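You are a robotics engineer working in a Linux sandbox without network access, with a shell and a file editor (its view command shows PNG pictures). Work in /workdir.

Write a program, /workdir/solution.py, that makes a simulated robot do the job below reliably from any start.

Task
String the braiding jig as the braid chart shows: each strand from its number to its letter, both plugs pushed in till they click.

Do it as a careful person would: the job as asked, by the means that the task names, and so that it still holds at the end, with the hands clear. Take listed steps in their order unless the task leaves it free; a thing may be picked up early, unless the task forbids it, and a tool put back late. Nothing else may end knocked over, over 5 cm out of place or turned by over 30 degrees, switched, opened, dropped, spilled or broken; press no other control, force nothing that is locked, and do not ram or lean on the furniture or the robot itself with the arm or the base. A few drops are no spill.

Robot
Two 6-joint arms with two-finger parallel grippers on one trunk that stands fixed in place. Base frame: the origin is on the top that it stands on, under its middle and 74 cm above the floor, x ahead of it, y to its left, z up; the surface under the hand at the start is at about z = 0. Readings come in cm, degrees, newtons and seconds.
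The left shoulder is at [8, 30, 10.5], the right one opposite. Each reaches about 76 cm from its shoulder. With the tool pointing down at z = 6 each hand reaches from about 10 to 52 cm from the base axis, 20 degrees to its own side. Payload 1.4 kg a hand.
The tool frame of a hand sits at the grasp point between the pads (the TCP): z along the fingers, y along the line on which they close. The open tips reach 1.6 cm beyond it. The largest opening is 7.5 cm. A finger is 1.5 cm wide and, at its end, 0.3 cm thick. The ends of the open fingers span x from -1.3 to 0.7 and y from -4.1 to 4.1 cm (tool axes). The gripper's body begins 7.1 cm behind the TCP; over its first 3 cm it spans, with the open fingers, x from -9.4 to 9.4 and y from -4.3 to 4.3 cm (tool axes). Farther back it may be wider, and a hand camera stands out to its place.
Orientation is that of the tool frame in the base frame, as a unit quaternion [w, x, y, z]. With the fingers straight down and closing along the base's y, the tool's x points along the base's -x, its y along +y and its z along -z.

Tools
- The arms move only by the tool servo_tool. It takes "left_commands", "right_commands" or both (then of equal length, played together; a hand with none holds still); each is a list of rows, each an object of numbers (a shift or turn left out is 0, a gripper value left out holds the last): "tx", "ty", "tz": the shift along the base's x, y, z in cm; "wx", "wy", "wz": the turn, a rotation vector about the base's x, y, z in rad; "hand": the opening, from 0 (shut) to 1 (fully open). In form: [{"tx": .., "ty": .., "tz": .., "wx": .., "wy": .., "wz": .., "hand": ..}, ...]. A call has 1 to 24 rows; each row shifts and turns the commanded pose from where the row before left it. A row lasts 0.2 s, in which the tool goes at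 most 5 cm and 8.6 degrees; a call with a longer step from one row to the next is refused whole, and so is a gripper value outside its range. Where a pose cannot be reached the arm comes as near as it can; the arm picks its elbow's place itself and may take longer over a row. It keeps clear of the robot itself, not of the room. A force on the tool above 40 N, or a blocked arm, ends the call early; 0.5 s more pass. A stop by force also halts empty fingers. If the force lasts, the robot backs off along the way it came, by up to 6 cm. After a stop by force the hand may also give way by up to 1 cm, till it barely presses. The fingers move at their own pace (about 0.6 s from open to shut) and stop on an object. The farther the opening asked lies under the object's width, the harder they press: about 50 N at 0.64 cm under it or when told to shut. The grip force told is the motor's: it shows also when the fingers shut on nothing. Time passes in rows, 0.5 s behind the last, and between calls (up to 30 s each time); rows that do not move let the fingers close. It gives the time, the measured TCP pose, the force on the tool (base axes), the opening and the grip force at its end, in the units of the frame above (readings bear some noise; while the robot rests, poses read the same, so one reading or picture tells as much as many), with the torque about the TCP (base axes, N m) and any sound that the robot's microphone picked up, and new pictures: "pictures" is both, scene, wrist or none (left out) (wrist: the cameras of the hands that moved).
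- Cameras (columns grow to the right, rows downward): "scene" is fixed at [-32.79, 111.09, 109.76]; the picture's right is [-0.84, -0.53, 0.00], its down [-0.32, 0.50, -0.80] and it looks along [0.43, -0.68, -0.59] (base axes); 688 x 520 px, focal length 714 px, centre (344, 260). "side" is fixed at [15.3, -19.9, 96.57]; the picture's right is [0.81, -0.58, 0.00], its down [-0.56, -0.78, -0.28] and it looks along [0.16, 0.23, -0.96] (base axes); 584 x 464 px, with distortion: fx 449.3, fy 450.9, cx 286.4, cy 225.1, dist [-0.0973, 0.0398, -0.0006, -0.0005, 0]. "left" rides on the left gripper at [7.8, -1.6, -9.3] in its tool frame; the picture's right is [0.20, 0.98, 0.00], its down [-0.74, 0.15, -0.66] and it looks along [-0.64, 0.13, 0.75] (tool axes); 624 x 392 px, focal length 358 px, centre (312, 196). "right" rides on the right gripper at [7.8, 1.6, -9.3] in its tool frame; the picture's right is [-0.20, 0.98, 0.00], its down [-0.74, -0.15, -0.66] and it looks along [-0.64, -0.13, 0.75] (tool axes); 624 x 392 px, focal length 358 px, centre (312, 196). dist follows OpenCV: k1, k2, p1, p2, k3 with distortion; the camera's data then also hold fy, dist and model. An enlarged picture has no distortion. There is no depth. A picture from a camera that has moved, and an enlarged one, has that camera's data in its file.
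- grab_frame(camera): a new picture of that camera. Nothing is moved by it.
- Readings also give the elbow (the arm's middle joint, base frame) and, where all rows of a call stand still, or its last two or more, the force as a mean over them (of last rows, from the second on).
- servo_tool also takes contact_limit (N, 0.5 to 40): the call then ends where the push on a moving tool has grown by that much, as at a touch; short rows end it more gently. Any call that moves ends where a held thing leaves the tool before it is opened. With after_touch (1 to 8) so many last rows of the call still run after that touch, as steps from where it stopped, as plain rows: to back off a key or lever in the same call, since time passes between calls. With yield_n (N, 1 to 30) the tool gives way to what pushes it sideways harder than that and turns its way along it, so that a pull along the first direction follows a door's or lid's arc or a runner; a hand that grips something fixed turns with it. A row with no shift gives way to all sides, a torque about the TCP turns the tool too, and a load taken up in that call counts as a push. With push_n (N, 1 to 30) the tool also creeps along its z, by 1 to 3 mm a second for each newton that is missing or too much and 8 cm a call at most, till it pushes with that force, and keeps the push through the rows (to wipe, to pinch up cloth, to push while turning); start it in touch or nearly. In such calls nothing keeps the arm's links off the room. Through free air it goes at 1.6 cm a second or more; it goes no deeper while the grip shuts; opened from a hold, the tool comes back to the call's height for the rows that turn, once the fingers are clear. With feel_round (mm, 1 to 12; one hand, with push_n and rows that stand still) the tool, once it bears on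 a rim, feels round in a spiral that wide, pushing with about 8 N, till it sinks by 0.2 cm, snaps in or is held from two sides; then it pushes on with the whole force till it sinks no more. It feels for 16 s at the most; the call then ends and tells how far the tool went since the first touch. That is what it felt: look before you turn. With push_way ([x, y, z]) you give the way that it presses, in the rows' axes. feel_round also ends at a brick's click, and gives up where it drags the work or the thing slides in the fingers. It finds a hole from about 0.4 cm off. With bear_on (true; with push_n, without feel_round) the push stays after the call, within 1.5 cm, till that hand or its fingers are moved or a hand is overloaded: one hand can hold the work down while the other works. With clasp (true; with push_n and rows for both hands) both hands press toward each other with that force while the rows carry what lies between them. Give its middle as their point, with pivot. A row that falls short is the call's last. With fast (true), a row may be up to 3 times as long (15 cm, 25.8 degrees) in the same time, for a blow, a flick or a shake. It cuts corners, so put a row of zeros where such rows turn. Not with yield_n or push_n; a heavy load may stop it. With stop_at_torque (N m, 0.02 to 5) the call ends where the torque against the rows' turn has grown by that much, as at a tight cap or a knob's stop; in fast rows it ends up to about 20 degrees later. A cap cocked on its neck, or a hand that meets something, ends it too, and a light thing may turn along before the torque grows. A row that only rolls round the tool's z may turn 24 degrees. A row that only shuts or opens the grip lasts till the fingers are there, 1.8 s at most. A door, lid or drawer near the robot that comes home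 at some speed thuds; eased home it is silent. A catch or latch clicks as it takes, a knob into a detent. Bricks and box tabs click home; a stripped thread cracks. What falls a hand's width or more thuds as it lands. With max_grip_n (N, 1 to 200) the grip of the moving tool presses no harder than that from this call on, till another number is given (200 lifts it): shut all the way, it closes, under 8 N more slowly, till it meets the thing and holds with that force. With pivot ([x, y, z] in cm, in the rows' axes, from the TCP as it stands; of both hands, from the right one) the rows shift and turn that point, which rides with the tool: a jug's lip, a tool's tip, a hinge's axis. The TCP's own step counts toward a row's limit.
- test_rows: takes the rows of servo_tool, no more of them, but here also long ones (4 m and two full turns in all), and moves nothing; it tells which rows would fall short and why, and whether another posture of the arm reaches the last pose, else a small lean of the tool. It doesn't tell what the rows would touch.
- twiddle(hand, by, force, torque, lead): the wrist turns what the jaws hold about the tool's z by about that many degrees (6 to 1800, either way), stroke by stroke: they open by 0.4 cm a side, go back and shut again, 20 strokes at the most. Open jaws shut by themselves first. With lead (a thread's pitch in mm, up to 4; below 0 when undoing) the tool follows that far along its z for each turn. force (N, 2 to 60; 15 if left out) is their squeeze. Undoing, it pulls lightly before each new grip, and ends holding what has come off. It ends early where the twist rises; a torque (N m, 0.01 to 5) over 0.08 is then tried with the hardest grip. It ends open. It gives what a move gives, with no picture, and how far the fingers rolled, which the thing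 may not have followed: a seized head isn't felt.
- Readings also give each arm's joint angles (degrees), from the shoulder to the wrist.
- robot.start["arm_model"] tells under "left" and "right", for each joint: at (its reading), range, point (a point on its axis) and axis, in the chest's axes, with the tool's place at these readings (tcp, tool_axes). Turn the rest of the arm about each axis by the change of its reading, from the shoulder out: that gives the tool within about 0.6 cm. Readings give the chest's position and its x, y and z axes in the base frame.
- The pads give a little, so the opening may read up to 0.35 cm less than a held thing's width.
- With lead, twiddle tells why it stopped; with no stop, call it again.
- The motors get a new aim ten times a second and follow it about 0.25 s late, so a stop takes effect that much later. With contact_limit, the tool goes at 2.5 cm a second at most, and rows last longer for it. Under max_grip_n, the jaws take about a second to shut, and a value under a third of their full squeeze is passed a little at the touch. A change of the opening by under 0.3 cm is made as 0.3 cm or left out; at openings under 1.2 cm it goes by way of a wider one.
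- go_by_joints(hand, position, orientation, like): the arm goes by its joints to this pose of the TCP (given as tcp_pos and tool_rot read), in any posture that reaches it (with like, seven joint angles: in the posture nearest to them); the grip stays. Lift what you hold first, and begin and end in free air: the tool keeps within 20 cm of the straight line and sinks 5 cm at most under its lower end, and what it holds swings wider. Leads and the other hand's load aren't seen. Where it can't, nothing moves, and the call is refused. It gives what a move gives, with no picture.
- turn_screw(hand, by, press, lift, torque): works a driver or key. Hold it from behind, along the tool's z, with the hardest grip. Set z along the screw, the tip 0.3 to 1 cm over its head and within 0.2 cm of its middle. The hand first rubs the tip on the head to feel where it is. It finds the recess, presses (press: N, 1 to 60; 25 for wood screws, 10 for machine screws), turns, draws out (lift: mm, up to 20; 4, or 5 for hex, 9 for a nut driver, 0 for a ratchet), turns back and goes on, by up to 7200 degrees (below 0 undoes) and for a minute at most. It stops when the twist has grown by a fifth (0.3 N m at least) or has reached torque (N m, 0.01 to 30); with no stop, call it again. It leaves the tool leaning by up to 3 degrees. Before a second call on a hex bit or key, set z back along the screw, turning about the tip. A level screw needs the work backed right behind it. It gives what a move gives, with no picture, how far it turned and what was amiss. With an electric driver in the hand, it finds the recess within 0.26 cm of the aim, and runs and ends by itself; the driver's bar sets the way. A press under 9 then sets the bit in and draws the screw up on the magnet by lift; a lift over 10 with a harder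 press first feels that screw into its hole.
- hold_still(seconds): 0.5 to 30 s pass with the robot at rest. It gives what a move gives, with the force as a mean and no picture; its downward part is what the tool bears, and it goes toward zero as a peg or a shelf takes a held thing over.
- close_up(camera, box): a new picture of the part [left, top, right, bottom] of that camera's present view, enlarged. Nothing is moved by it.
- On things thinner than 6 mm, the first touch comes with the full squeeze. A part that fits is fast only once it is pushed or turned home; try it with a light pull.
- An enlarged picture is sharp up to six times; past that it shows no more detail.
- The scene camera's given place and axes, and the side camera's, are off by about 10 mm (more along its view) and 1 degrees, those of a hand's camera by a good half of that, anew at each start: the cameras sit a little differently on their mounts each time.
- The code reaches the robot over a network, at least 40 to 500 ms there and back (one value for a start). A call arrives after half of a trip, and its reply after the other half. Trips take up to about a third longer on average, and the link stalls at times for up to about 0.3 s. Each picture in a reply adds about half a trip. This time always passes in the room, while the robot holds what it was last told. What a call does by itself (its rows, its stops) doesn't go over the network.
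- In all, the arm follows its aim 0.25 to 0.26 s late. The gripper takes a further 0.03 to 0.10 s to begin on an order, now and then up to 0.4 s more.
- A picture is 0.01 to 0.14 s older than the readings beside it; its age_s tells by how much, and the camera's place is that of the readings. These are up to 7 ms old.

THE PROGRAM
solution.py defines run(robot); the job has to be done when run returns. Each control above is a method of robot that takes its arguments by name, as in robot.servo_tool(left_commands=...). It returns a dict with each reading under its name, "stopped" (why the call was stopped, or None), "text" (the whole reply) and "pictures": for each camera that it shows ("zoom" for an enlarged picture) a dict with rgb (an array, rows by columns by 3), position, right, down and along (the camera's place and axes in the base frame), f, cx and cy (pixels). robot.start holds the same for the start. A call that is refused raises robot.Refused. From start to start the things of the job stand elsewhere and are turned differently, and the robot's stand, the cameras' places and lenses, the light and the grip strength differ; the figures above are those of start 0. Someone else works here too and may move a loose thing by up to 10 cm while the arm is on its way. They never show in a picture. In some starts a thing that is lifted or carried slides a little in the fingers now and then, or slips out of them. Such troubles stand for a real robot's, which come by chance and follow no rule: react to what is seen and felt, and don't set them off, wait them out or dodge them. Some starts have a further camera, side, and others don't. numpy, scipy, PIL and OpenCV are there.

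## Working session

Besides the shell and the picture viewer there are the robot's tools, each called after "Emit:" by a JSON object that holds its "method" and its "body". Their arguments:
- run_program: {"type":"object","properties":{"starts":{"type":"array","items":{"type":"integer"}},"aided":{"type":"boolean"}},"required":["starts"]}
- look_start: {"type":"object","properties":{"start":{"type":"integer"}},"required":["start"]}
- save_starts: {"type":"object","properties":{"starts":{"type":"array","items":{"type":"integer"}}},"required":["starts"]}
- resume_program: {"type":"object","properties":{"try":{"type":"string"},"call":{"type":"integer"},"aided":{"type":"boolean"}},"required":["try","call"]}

Start 0 reads:
clock: 0.0
left_tcp_pos: [39.69, 29.57, 11.28]
left_tool_rot: [-0.009, -0.002, 1.0, -0.004]
left_ft_force: [0.6, 0.2, 0.4]
left_torque: [0.02, -0.03, 0.01]
left_gripper_width: 7.49
left_grip_force: 0.0
left_joint angles: [0.5, 25.3, 0.0, 76.5, 79.2, 89.6, 0.6]
left_elbow: [19.3, 29.91, 34.4]
right_tcp_pos: [39.67, -29.51, 11.95]
right_tool_rot: [-0.017, 0.0, 1.0, 0.005]
right_ft_force: [0.3, -0.1, 1.3]
right_torque: [-0.01, 0.01, 0.0]
right_gripper_width: 7.49
right_grip_force: 0.0
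right_joint angles: [0.5, 26.4, 0.0, 73.6, 82.0, 89.4, 0.5]
right_elbow: [19.7, -29.9, 34.21]
chest position: [0.02, 0.01, 10.52]
chest axes: [[1.0, 0.0, 0.0], [0.0, 1.0, 0.0], [0.0, 0.0, 1.0]]
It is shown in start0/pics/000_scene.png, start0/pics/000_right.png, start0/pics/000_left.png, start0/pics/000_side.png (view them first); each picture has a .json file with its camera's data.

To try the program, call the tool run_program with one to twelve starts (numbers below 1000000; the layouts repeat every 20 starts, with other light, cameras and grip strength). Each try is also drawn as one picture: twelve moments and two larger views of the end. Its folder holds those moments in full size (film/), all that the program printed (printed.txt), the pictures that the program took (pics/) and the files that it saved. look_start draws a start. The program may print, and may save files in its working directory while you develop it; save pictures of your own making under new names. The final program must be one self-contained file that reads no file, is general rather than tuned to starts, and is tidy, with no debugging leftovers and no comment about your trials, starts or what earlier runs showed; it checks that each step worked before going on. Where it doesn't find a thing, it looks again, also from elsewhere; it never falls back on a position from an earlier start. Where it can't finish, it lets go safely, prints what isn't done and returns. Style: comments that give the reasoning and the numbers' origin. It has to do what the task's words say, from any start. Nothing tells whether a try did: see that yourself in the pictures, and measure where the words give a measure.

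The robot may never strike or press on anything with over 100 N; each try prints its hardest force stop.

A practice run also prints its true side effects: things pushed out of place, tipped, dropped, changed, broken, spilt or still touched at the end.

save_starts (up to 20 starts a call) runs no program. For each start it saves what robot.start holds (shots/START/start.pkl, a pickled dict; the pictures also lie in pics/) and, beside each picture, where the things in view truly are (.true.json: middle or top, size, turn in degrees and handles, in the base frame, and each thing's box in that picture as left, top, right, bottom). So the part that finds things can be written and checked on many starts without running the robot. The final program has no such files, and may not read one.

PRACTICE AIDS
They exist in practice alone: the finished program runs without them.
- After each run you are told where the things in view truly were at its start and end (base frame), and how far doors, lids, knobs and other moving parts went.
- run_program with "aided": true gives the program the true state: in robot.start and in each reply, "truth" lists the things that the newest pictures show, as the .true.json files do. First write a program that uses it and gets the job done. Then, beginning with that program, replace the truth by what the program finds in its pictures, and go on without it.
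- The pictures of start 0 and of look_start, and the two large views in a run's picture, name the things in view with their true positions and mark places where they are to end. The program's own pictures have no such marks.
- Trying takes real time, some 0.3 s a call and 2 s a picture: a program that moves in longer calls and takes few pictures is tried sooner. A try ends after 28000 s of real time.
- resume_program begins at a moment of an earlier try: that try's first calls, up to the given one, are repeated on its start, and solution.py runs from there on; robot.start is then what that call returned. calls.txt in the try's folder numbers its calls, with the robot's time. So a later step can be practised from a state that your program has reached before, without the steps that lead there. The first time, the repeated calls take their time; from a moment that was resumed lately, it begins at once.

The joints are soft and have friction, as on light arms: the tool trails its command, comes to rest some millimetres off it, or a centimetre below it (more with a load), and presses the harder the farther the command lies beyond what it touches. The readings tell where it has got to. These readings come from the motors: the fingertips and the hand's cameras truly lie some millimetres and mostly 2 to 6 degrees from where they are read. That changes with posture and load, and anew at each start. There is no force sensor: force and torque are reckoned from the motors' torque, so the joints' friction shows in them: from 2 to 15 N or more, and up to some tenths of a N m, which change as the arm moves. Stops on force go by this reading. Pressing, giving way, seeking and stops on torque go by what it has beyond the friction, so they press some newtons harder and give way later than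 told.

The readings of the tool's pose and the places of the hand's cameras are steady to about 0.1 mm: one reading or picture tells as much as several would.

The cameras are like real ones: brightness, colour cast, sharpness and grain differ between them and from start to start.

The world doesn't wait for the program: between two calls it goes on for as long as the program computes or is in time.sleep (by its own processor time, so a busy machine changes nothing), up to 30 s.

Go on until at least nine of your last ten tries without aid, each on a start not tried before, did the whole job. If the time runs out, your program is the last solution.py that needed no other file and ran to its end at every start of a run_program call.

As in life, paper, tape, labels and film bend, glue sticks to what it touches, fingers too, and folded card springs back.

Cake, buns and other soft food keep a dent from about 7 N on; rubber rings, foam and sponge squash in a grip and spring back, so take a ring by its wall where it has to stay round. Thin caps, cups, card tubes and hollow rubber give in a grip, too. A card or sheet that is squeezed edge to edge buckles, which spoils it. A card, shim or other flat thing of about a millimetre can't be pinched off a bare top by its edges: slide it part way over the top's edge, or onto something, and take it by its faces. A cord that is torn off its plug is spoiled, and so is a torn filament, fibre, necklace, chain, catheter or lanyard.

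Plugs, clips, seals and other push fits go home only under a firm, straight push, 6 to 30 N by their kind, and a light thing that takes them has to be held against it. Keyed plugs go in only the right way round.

```bash
cd /workdir; ls -laR . | head -50; for f in start0/pics/*.json; do echo $f; cat $f; echo; done; nproc; free -g; python3 -c "import cv2, scipy, numpy; print(cv2.__version__, scipy.__version__, numpy.__version__)"
```

```text
.:
total 16
drwxr-xr-x  4 agent agent 4096 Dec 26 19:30 .
drwxr-xr-x 22 root  root  4096 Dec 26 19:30 ..
drwxr-xr-x  2 agent agent 4096 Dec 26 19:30 pics
drwxr-xr-x  3 agent agent 4096 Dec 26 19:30 start0

./pics:
total 8
drwxr-xr-x 2 agent agent 4096 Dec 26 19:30 .
drwxr-xr-x 4 agent agent 4096 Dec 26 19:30 ..

./start0:
total 12
drwxr-xr-x 3 agent agent 4096 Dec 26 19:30 .
drwxr-xr-x 4 agent agent 4096 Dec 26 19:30 ..
drwxr-xr-x 2 agent agent 4096 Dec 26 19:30 pics

./start0/pics:
total 1528
drwxr-xr-x 2 agent agent   4096 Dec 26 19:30 .
drwxr-xr-x 3 agent agent   4096 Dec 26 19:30 ..
-rw-r--r-- 1 agent agent    196 Jan  1  1970 000_left.json
-rw-r--r-- 1 agent agent 345119 Jan  1  1970 000_left.png
-rw-r--r-- 1 agent agent    195 Jan  1  1970 000_right.json
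-rw-r--r-- 1 agent agent 263099 Jan  1  1970 000_right.png
-rw-r--r-- 1 agent agent    194 Jan  1  1970 000_scene.json
-rw-r--r-- 1 agent agent 502056 Jan  1  1970 000_scene.png
-rw-r--r-- 1 agent agent    273 Jan  1  1970 000_side.json
-rw-r--r-- 1 agent agent 418646 Jan  1  1970 000_side.png
start0/pics/000_left.json
{"position": [32.06, 27.93, 20.72], "right": [-0.2047, 0.9788, -0.0045], "down": [0.7493, 0.1597, 0.6427], "along": [0.6298, 0.1282, -0.7661], "f": 357.8, "cx": 312.0, "cy": 196.0, "age_s": 0.096}
start0/pics/000_right.json
{"position": [32.19, -28.05, 21.57], "right": [0.2037, 0.9791, 0.002], "down": [0.7601, -0.1594, 0.6299], "along": [0.617, -0.1268, -0.7766], "f": 357.8, "cx": 312.0, "cy": 196.0, "age_s": 0.105}
start0/pics/000_scene.json
{"position": [-32.79, 111.09, 109.76], "right": [-0.845, -0.5348, 0.0], "down": [-0.318, 0.5024, -0.804], "along": [0.43, -0.6794, -0.5946], "f": 714.3, "cx": 344.0, "cy": 260.0, "age_s": 0.086}
start0/pics/000_side.json
{"position": [15.3, -19.9, 96.57], "right": [0.8141, -0.5807, 0.0], "down": [-0.5581, -0.7823, -0.2766], "along": [0.1606, 0.2252, -0.961], "f": 449.3, "cx": 286.4, "cy": 225.1, "fy": 450.9, "dist": [-0.0973, 0.0398, -0.0006, -0.0005, 0], "model": "radial", "age_s": 0.098}
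2
               total        used        free      shared  buff/cache   available
Mem:               3           0           3           0           0           3
Swap:              0           0           0
4.12.0 1.16.1 2.3.5
```

View /workdir/start0/pics/000_scene.png

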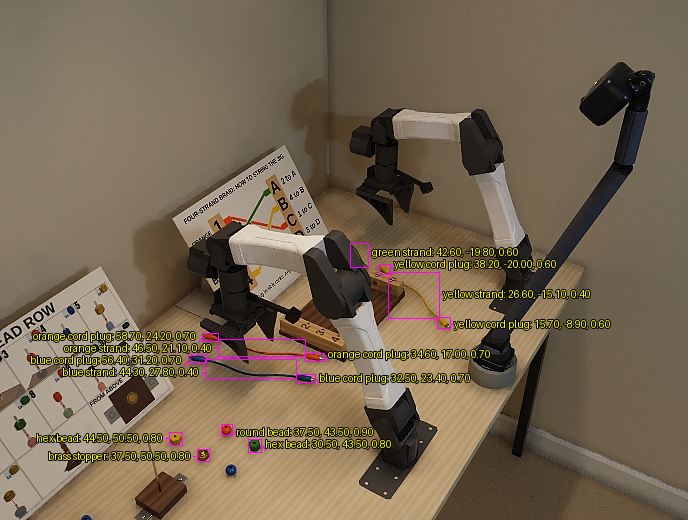

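View /workdir/start0/pics/000_right.png

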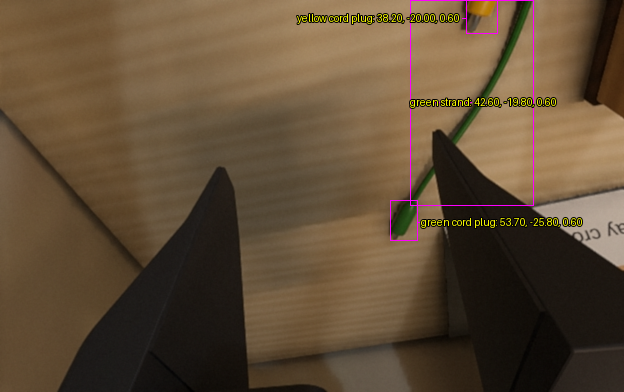

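View /workdir/start0/pics/000_left.png

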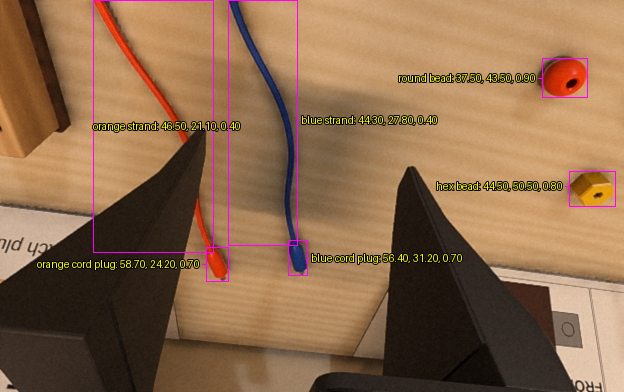

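View /workdir/start0/pics/000_side.png

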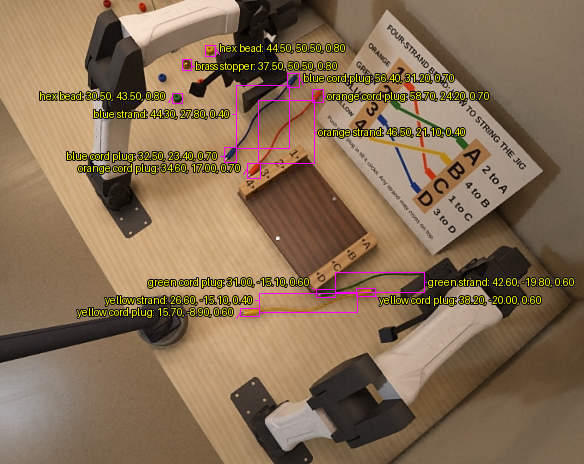

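Emit:
{"method": "save_starts", "body": {"starts": [0,1,2,3,4,5,6,7,8,9,10,11,12,13,14,15,16,17,18,19]}}

```text
shots/0: start.pkl, pics/000_scene.true.json, pics/000_right.true.json, pics/000_left.true.json, pics/000_side.true.json
shots/1: start.pkl, pics/000_scene.true.json, pics/000_right.true.json, pics/000_left.true.json, pics/000_side.true.json
shots/2: start.pkl, pics/000_scene.true.json, pics/000_right.true.json, pics/000_left.true.json, pics/000_side.true.json
shots/3: start.pkl, pics/000_scene.true.json, pics/000_right.true.json, pics/000_left.true.json, pics/000_side.true.json
shots/4: start.pkl, pics/000_scene.true.json, pics/000_right.true.json, pics/000_left.true.json, pics/000_side.true.json
shots/5: start.pkl, pics/000_scene.true.json, pics/000_right.true.json, pics/000_left.true.json, pics/000_side.true.json
shots/6: start.pkl, pics/000_scene.true.json, pics/000_right.true.json, pics/000_left.true.json, pics/000_side.true.json
shots/7: start.pkl, pics/000_scene.true.json, pics/000_right.true.json, pics/000_left.true.json, pics/000_side.true.json
shots/8: start.pkl, pics/000_scene.true.json, pics/000_right.true.json, pics/000_left.true.json, pics/000_side.true.json
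shots/9: start.pkl, pics/000_scene.true.json, pics/000_right.true.json, pics/000_left.true.json, pics/000_side.true.json
shots/10: start.pkl, pics/000_scene.true.json, pics/000_right.true.json, pics/000_left.true.json, pics/000_side.true.json
shots/11: start.pkl, pics/000_scene.true.json, pics/000_right.true.json, pics/000_left.true.json, pics/000_side.true.json
shots/12: start.pkl, pics/000_scene.true.json, pics/000_right.true.json, pics/000_left.true.json, pics/000_side.true.json
shots/13: start.pkl, pics/000_scene.true.json, pics/000_right.true.json, pics/000_left.true.json, pics/000_side.true.json
shots/14: start.pkl, pics/000_scene.true.json, pics/000_right.true.json, pics/000_left.true.json, pics/000_side.true.json
shots/15: start.pkl, pics/000_scene.true.json, pics/000_right.true.json, pics/000_left.true.json, pics/000_side.true.json
shots/16: start.pkl, pics/000_scene.true.json, pics/000_right.true.json, pics/000_left.true.json, pics/000_side.true.json
shots/17: start.pkl, pics/000_scene.true.json, pics/000_right.true.json, pics/000_left.true.json, pics/000_side.true.json
shots/18: start.pkl, pics/000_scene.true.json, pics/000_right.true.json, pics/000_left.true.json, pics/000_side.true.json
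shots/19: start.pkl, pics/000_scene.true.json, pics/000_right.true.json, pics/000_left.true.json, pics/000_side.true.json
```

```bash
cd /workdir; ls shots/0/pics; cat shots/0/pics/000_side.true.json; echo; cat shots/0/pics/000_scene.true.json; echo; python3 -c "
import pickle
s=pickle.load(open('shots/0/start.pkl','rb'))
for k,v in s.items():
    if k=='pictures':
        for c,p in v.items(): print(c,{a:(b if a!='rgb' else b.shape) for a,b in p.items()})
    else: print(k,':',v)
"
```

```text
000_left.json
000_left.png
000_left.true.json
000_right.json
000_right.png
000_right.true.json
000_scene.json
000_scene.png
000_scene.true.json
000_side.json
000_side.png
000_side.true.json
{"time_s": 0.0, "things": [{"name": "orange strand", "centre": [46.5, 21.1, 0.4], "corners": [[36.5, 17.5, 0.6], [36.5, 17.5, 0.6], [56.8, 23.6, 0.6], [56.8, 23.6, 0.6]], "top_z": 0.6, "box": [258, 100, 314, 163]}, {"name": "orange cord plug", "centre": [34.6, 17.0, 0.7], "size": [1.3, 1.3, 4.2], "yaw": -73.0, "tilt": 90, "foot_top_z": [0.0, 1.3], "box": [247, 163, 260, 178]}, {"name": "orange cord plug", "centre": [58.7, 24.2, 0.7], "size": [1.3, 1.3, 4.2], "yaw": -73.0, "tilt": 90, "foot_top_z": [0.0, 1.3], "box": [312, 89, 323, 102]}, {"name": "green strand", "centre": [42.6, -19.8, 0.6], "corners": [[32.8, -15.9, 0.7], [51.9, -24.9, 0.7], [51.9, -24.9, 0.7], [32.8, -15.9, 0.7]], "top_z": 0.9, "box": [335, 272, 424, 292]}, {"name": "green cord plug", "centre": [31.0, -15.1, 0.6], "size": [1.3, 1.3, 4.2], "yaw": 66.0, "tilt": 90, "foot_top_z": [-0.2, 1.5], "box": [316, 289, 335, 297]}, {"name": "green cord plug", "centre": [53.7, -25.8, 0.6], "size": [1.3, 1.3, 4.2], "yaw": 63.0, "tilt": 90, "foot_top_z": [-0.2, 1.5]}, {"name": "blue strand", "centre": [44.3, 27.8, 0.4], "corners": [[34.4,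 24.0, 0.6], [34.4, 24.0, 0.6], [54.6, 30.6, 0.6], [54.6, 30.6, 0.6]], "top_z": 0.6, "box": [236, 85, 289, 148]}, {"name": "blue cord plug", "centre": [32.5, 23.4, 0.7], "size": [1.3, 1.3, 4.2], "yaw": -72.0, "tilt": 90, "foot_top_z": [0.0, 1.3], "box": [224, 147, 236, 162]}, {"name": "blue cord plug", "centre": [56.4, 31.2, 0.7], "size": [1.3, 1.3, 4.2], "yaw": -72.0, "tilt": 90, "foot_top_z": [0.0, 1.3], "box": [287, 73, 299, 87]}, {"name": "yellow strand", "centre": [26.6, -15.1, 0.4], "corners": [[17.4, -9.8, 0.6], [36.4, -19.1, 0.6], [36.4, -19.1, 0.6], [17.4, -9.8, 0.6]], "top_z": 0.6, "box": [259, 293, 357, 312]}, {"name": "yellow cord plug", "centre": [15.7, -8.9, 0.6], "size": [1.3, 1.3, 4.2], "yaw": -117.0, "tilt": 90, "foot_top_z": [-0.1, 1.4], "box": [240, 308, 259, 316]}, {"name": "yellow cord plug", "centre": [38.2, -20.0, 0.6], "size": [1.3, 1.3, 4.2], "yaw": -115.0, "tilt": 90, "foot_top_z": [-0.1, 1.4], "box": [356, 288, 375, 296]}, {"name": "round bead", "centre": [37.5, 43.5, 0.9], "size": [2.1, 2.1, 1.8], "yaw": -73.0, "tilt": 0, "foot_top_z": [0.0, 1.8]}, {"name": "hex bead", "centre": [30.5, 43.5, 0.8], "size": [2.0, 2.3, 1.5], "yaw": -5.0, "tilt": 0, "foot_top_z": [0.0, 1.5], "box": [172, 93, 182, 103]}, {"name": "brass stopper", "centre": [37.5, 50.5, 0.8], "size": [2.2, 2.2, 1.6], "yaw": 90.0, "tilt": 0, "foot_top_z": [0.0, 1.6], "box": [182, 59, 191, 70]}, {"name": "hex bead", "centre": [44.5, 50.5, 0.8], "size": [2.0, 2.3, 1.5], "yaw": -39.0, "tilt": 0, "foot_top_z": [0.0, 1.5], "box": [205, 45, 215, 56]}]}
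{"time_s": 0.0, "things": [{"name": "orange strand", "centre": [46.5, 21.1, 0.4], "corners": [[36.5, 17.5, 0.6], [36.5, 17.5, 0.6], [56.8, 23.6, 0.6], [56.8, 23.6, 0.6]], "top_z": 0.6, "box": [218, 339, 305, 356]}, {"name": "orange cord plug", "centre": [34.6, 17.0, 0.7], "size": [1.3, 1.3, 4.2], "yaw": -73.0, "tilt": 90, "foot_top_z": [0.0, 1.3], "box": [305, 353, 324, 361]}, {"name": "orange cord plug", "centre": [58.7, 24.2, 0.7], "size": [1.3, 1.3, 4.2], "yaw": -73.0, "tilt": 90, "foot_top_z": [0.0, 1.3], "box": [202, 333, 218, 341]}, {"name": "green strand", "centre": [42.6, -19.8, 0.6], "corners": [[32.8, -15.9, 0.7], [51.9, -24.9, 0.7], [51.9, -24.9, 0.7], [32.8, -15.9, 0.7]], "top_z": 0.9, "box": [350, 243, 368, 267]}, {"name": "green cord plug", "centre": [31.0, -15.1, 0.6], "size": [1.3, 1.3, 4.2], "yaw": 66.0, "tilt": 90, "foot_top_z": [-0.2, 1.5]}, {"name": "green cord plug", "centre": [53.7, -25.8, 0.6], "size": [1.3, 1.3, 4.2], "yaw": 63.0, "tilt": 90, "foot_top_z": [-0.2, 1.5]}, {"name": "blue strand", "centre": [44.3, 27.8, 0.4], "corners": [[34.4, 24.0, 0.6], [34.4, 24.0, 0.6], [54.6, 30.6, 0.6], [54.6, 30.6, 0.6]], "top_z": 0.6, "box": [205, 359, 296, 378]}, {"name": "blue cord plug", "centre": [32.5, 23.4, 0.7], "size": [1.3, 1.3, 4.2], "yaw": -72.0, "tilt": 90, "foot_top_z": [0.0, 1.3], "box": [296, 374, 315, 382]}, {"name": "blue cord plug", "centre": [56.4, 31.2, 0.7], "size": [1.3, 1.3, 4.2], "yaw": -72.0, "tilt": 90, "foot_top_z": [0.0, 1.3], "box": [188, 355, 206, 362]}, {"name": "yellow strand", "centre": [26.6, -15.1, 0.4], "corners": [[17.4, -9.8, 0.6], [36.4, -19.1, 0.6], [36.4, -19.1, 0.6], [17.4, -9.8, 0.6]], "top_z": 0.6, "box": [388, 272, 439, 318]}, {"name": "yellow cord plug", "centre": [15.7, -8.9, 0.6], "size": [1.3, 1.3, 4.2], "yaw":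 -117.0, "tilt": 90, "foot_top_z": [-0.1, 1.4], "box": [437, 317, 450, 328]}, {"name": "yellow cord plug", "centre": [38.2, -20.0, 0.6], "size": [1.3, 1.3, 4.2], "yaw": -115.0, "tilt": 90, "foot_top_z": [-0.1, 1.4], "box": [379, 264, 390, 274]}, {"name": "round bead", "centre": [37.5, 43.5, 0.9], "size": [2.1, 2.1, 1.8], "yaw": -73.0, "tilt": 0, "foot_top_z": [0.0, 1.8], "box": [221, 424, 232, 435]}, {"name": "hex bead", "centre": [30.5, 43.5, 0.8], "size": [2.0, 2.3, 1.5], "yaw": -5.0, "tilt": 0, "foot_top_z": [0.0, 1.5], "box": [248, 439, 261, 452]}, {"name": "brass stopper", "centre": [37.5, 50.5, 0.8], "size": [2.2, 2.2, 1.6], "yaw": 90.0, "tilt": 0, "foot_top_z": [0.0, 1.6], "box": [197, 449, 209, 461]}, {"name": "hex bead", "centre": [44.5, 50.5, 0.8], "size": [2.0, 2.3, 1.5], "yaw": -39.0, "tilt": 0, "foot_top_z": [0.0, 1.5], "box": [169, 432, 182, 445]}]}
stopped : None
text : clock: 0.0
left_tcp_pos: [39.69, 29.57, 11.28]
left_tool_rot: [-0.009, -0.002, 1.0, -0.004]
left_ft_force: [0.6, 0.2, 0.4]
left_torque: [0.02, -0.03, 0.01]
left_gripper_width: 7.49
left_grip_force: 0.0
left_joint angles: [0.5, 25.3, 0.0, 76.5, 79.2, 89.6, 0.6]
left_elbow: [19.3, 29.91, 34.4]
right_tcp_pos: [39.67, -29.51, 11.95]
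right_tool_rot: [-0.017, 0.0, 1.0, 0.005]
right_ft_force: [0.3, -0.1, 1.3]
right_torque: [-0.01, 0.01, 0.0]
right_gripper_width: 7.49
right_grip_force: 0.0
right_joint angles: [0.5, 26.4, 0.0, 73.6, 82.0, 89.4, 0.5]
right_elbow: [19.7, -29.9, 34.21]
chest position: [0.02, 0.01, 10.52]
chest axes: [[1.0, 0.0, 0.0], [0.0, 1.0, 0.0], [0.0, 0.0, 1.0]]
clock : 0.0
left_tcp_pos : [39.69, 29.57, 11.28]
left_tool_rot : [-0.009, -0.002, 1.0, -0.004]
left_ft_force : [0.6, 0.2, 0.4]
left_torque : [0.02, -0.03, 0.01]
left_gripper_width : 7.49
left_grip_force : 0.0
left_joint angles : [0.5, 25.3, 0.0, 76.5, 79.2, 89.6, 0.6]
left_elbow : [19.3, 29.91, 34.4]
right_tcp_pos : [39.67, -29.51, 11.95]
right_tool_rot : [-0.017, 0.0, 1.0, 0.005]
right_ft_force : [0.3, -0.1, 1.3]
right_torque : [-0.01, 0.01, 0.0]
right_gripper_width : 7.49
right_grip_force : 0.0
right_joint angles : [0.5, 26.4, 0.0, 73.6, 82.0, 89.4, 0.5]
right_elbow : [19.7, -29.9, 34.21]
chest position : [0.02, 0.01, 10.52]
chest axes : [[1.0, 0.0, 0.0], [0.0, 1.0, 0.0], [0.0, 0.0, 1.0]]
scene {'position': array([-32.79, 111.09, 109.76]), 'right': array([-0.845 , -0.5348,  0.    ]), 'down': array([-0.318 ,  0.5024, -0.804 ]), 'along': array([ 0.43  , -0.6794, -0.5946]), 'f': 714.3, 'cx': 344.0, 'cy': 260.0, 'age_s': 0.086, 'rgb': (520, 688, 3)}
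right {'position': array([ 32.19, -28.05,  21.57]), 'right': array([0.2037, 0.9791, 0.002 ]), 'down': array([ 0.7601, -0.1594,  0.6299]), 'along': array([ 0.617 , -0.1268, -0.7766]), 'f': 357.8, 'cx': 312.0, 'cy': 196.0, 'age_s': 0.105, 'rgb': (392, 624, 3)}
left {'position': array([32.06, 27.93, 20.72]), 'right': array([-0.2047,  0.9788, -0.0045]), 'down': array([0.7493, 0.1597, 0.6427]), 'along': array([ 0.6298,  0.1282, -0.7661]), 'f': 357.8, 'cx': 312.0, 'cy': 196.0, 'age_s': 0.096, 'rgb': (392, 624, 3)}
side {'position': array([ 15.3 , -19.9 ,  96.57]), 'right': array([ 0.8141, -0.5807,  0.    ]), 'down': array([-0.5581, -0.7823, -0.2766]), 'along': array([ 0.1606,  0.2252, -0.961 ]), 'f': 449.3, 'cx': 286.4, 'cy': 225.1, 'fy': 450.9, 'dist': array([-0.0973,  0.0398, -0.0006, -0.0005,  0.    ]), 'model': 'radial', 'age_s': 0.098, 'rgb': (464, 584, 3)}
arm_model : {'left': {'at': [0.48, 25.29, 0.0, 76.55, 79.16, 89.57, 0.64], 'range': [[-148.0, 173.0], [-88.0, 118.0], [0.0, 0.0], [2.0, 175.0], [-88.0, 88.0], [2.0, 178.0], [-118.0, 118.0]], 'point': [[6.0, 30.0, -4.09], [8.0, 29.98, 0.0], [8.0, 29.98, 0.0], [19.28, 29.89, 23.87], [44.49, 29.68, 24.72], [48.31, 29.65, 17.25], [44.3, 29.65, 13.79]], 'axis': [[0.0, 0.0, -1.0], [0.0084, 1.0, 0.0], [0.0, 0.0, 0.0], [0.0084, 1.0, 0.0], [0.0084, 1.0, 0.0], [0.9998, -0.0084, -0.0174], [0.0174, 0.0073, 0.9998]], 'slides': [False, False, False, False, False, False, False], 'tcp': [39.67, 29.55, 0.77], 'tool_axes': [[-0.9998, -0.0028, 0.0174], [-0.0029, 1.0, -0.0072], [-0.0174, -0.0073, -0.9998]]}, 'right': {'at': [0.49, 26.38, 0.0, 73.59, 82.0, 89.42, 0.45], 'range': [[-148.0, 173.0], [-88.0, 118.0], [0.0, 0.0], [2.0, 175.0], [-88.0, 88.0], [2.0, 178.0], [-118.0, 118.0]], 'point': [[6.0, -30.0, -4.09], [8.0, -29.98, 0.0], [8.0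, -29.98, 0.0], [19.73, -29.88, 23.65], [44.9, -29.66, 25.32], [48.59, -29.64, 17.79], [44.52, -29.63, 14.4]], 'axis': [[0.0, 0.0, 1.0], [-0.0086, 1.0, 0.0], [0.0, 0.0, 0.0], [-0.0086, 1.0, 0.0], [-0.0086, 1.0, 0.0], [-0.9994, -0.0085, 0.0344], [-0.0345, 0.0098, -0.9994]], 'slides': [False, False, False, False, False, False, False], 'tcp': [39.67, -29.51, 1.46], 'tool_axes': [[-0.9994, -0.0006, 0.0345], [-0.0003, 1.0, 0.0099], [-0.0345, 0.0098, -0.9994]]}}
```

```bash
cd /workdir; mkdir -p tmp; python3 -c "
import pickle,numpy as np
from PIL import Image
for cam in ['side','scene']:
  ims=[pickle.load(open(f'shots/{i}/start.pkl','rb'))['pictures'][cam]['rgb'] for i in range(20)]
  print([im.shape for im in ims])
  for g in range(0,20,4):
    h=max(i.shape[0] for i in ims[g:g+4]);w=max(i.shape[1] for i in ims[g:g+4])
    M=Image.new('RGB',(2*w,2*h))
    for k,im in enumerate(ims[g:g+4]): M.paste(Image.fromarray(im),((k%2)*w,(k//2)*h))
    M.save(f'tmp/{cam}_{g}.png')
for i in range(20):
  s=pickle.load(open(f'shots/{i}/start.pkl','rb'))
  print(i,s['pictures']['side']['position'],s['pictures']['side']['f'],s['pictures']['scene']['position'],s['pictures']['scene']['f'],s['pictures']['left']['f'],s['pictures']['left']['rgb'].shape,s['left_tcp_pos'],s['right_tcp_pos'])
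"
```

```text
[(464, 584, 3), (464, 584, 3), (464, 584, 3), (464, 584, 3), (464, 584, 3), (464, 584, 3), (464, 584, 3), (464, 584, 3), (464, 584, 3), (464, 584, 3), (464, 584, 3), (464, 584, 3), (464, 584, 3), (464, 584, 3), (464, 584, 3), (464, 584, 3), (464, 584, 3), (464, 584, 3), (464, 584, 3), (464, 584, 3)]
[(520, 688, 3), (520, 688, 3), (520, 688, 3), (520, 688, 3), (520, 688, 3), (520, 688, 3), (520, 688, 3), (520, 688, 3), (520, 688, 3), (520, 688, 3), (520, 688, 3), (520, 688, 3), (520, 688, 3), (520, 688, 3), (520, 688, 3), (520, 688, 3), (520, 688, 3), (520, 688, 3), (520, 688, 3), (520, 688, 3)]
0 [ 15.3  -19.9   96.57] 449.3 [-32.79 111.09 109.76] 714.3 357.8 (392, 624, 3) [39.69, 29.57, 11.28] [39.67, -29.51, 11.95]
1 [ 1.74  4.34 97.15] 552.5 [ 12.83 108.05 130.64] 714.3 357.8 (392, 624, 3) [39.68, 29.52, 11.27] [39.73, -29.54, 11.9]
2 [12.25 -5.18 96.25] 479.3 [ 34.01 112.46 126.42] 714.3 357.8 (392, 624, 3) [39.73, 29.57, 11.38] [39.64, -29.58, 12.03]
3 [ 3.84  4.96 96.56] 573.7 [-49.49 103.45 106.93] 714.3 357.8 (392, 624, 3) [39.74, 29.52, 11.25] [39.76, -29.52, 11.93]
4 [-34.94 141.15  42.08] 573.7 [ 42.16  83.48 100.76] 714.3 357.8 (392, 624, 3) [39.57, 29.54, 11.24] [39.69, -29.59, 11.88]
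5 [ 12.98 -14.81  96.23] 485.4 [  9.5   70.81 111.75] 714.3 357.8 (392, 624, 3) [39.48, 29.5, 11.74] [39.82, -29.52, 11.98]
6 [ 12.14  -2.11 102.52] 543.6 [-25.77 106.37 129.66] 714.3 357.8 (392, 624, 3) [39.78, 29.52, 12.5] [39.83, -29.52, 12.74]
7 [ 37.58   1.   103.04] 499.6 [-12.28  42.18  73.64] 648.7 357.8 (392, 624, 3) [39.18, 29.54, 10.73] [39.79, -29.56, 11.91]
8 [ -0.35  11.23 132.23] 573.7 [-49.5  153.49 132.92] 714.3 357.8 (392, 624, 3) [39.26, 29.58, 12.32] [39.95, -29.54, 12.63]
9 [ 8.46  6.54 98.18] 509.3 [54.92 91.49 90.6 ] 714.3 357.8 (392, 624, 3) [39.85, 29.48, 10.74] [39.7, -29.53, 11.91]
10 [ -3.75  -0.96 133.23] 573.7 [11.94 41.98 89.77] 628.5 357.8 (392, 624, 3) [39.24, 29.54, 11.7] [39.42, -29.51, 12.3]
11 [28.63 78.89 33.92] 573.7 [ 9.05 -4.67 97.1 ] 621.2 357.8 (392, 624, 3) [39.71, 29.46, 11.94] [39.56, -29.6, 12.55]
12 [ -8.38   0.63 132.28] 573.7 [-3.57 38.53 86.28] 613.0 357.8 (392, 624, 3) [39.83, 29.52, 12.27] [39.93, -29.56, 12.63]
13 [11.9  14.07 99.18] 480.3 [  8.23 114.44 124.55] 714.3 357.8 (392, 624, 3) [39.85, 29.52, 11.17] [39.7, -29.54, 11.91]
14 [ -6.77   7.21 127.3 ] 573.7 [ 10.29 109.34 124.4 ] 714.3 357.8 (392, 624, 3) [39.76, 29.52, 11.44] [39.36, -29.5, 12.12]
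15 [ -6.86 -12.36 128.09] 573.7 [ 21.96 101.96 136.57] 714.3 357.8 (392, 624, 3) [39.75, 29.55, 11.27] [39.71, -29.58, 11.89]
16 [ -6.99  -9.55 126.24] 573.7 [-1.86 32.3  83.15] 577.4 357.8 (392, 624, 3) [39.51, 29.56, 11.27] [39.62, -29.51, 11.93]
17 [-142.68  185.98  106.11] 573.7 [ 19.73 112.85 128.56] 714.3 357.8 (392, 624, 3) [39.72, 29.54, 11.24] [39.64, -29.54, 11.91]
18 [ 4.05 -7.65 99.15] 518.5 [ 44.16 101.45 143.15] 714.3 357.8 (392, 624, 3) [39.21, 29.58, 11.38] [39.68, -29.47, 11.99]
19 [ 23.44   6.34 138.14] 573.7 [-25.24  59.23 106.47] 714.3 357.8 (392, 624, 3) [39.77, 29.5, 11.26] [39.65, -29.49, 11.86]
```

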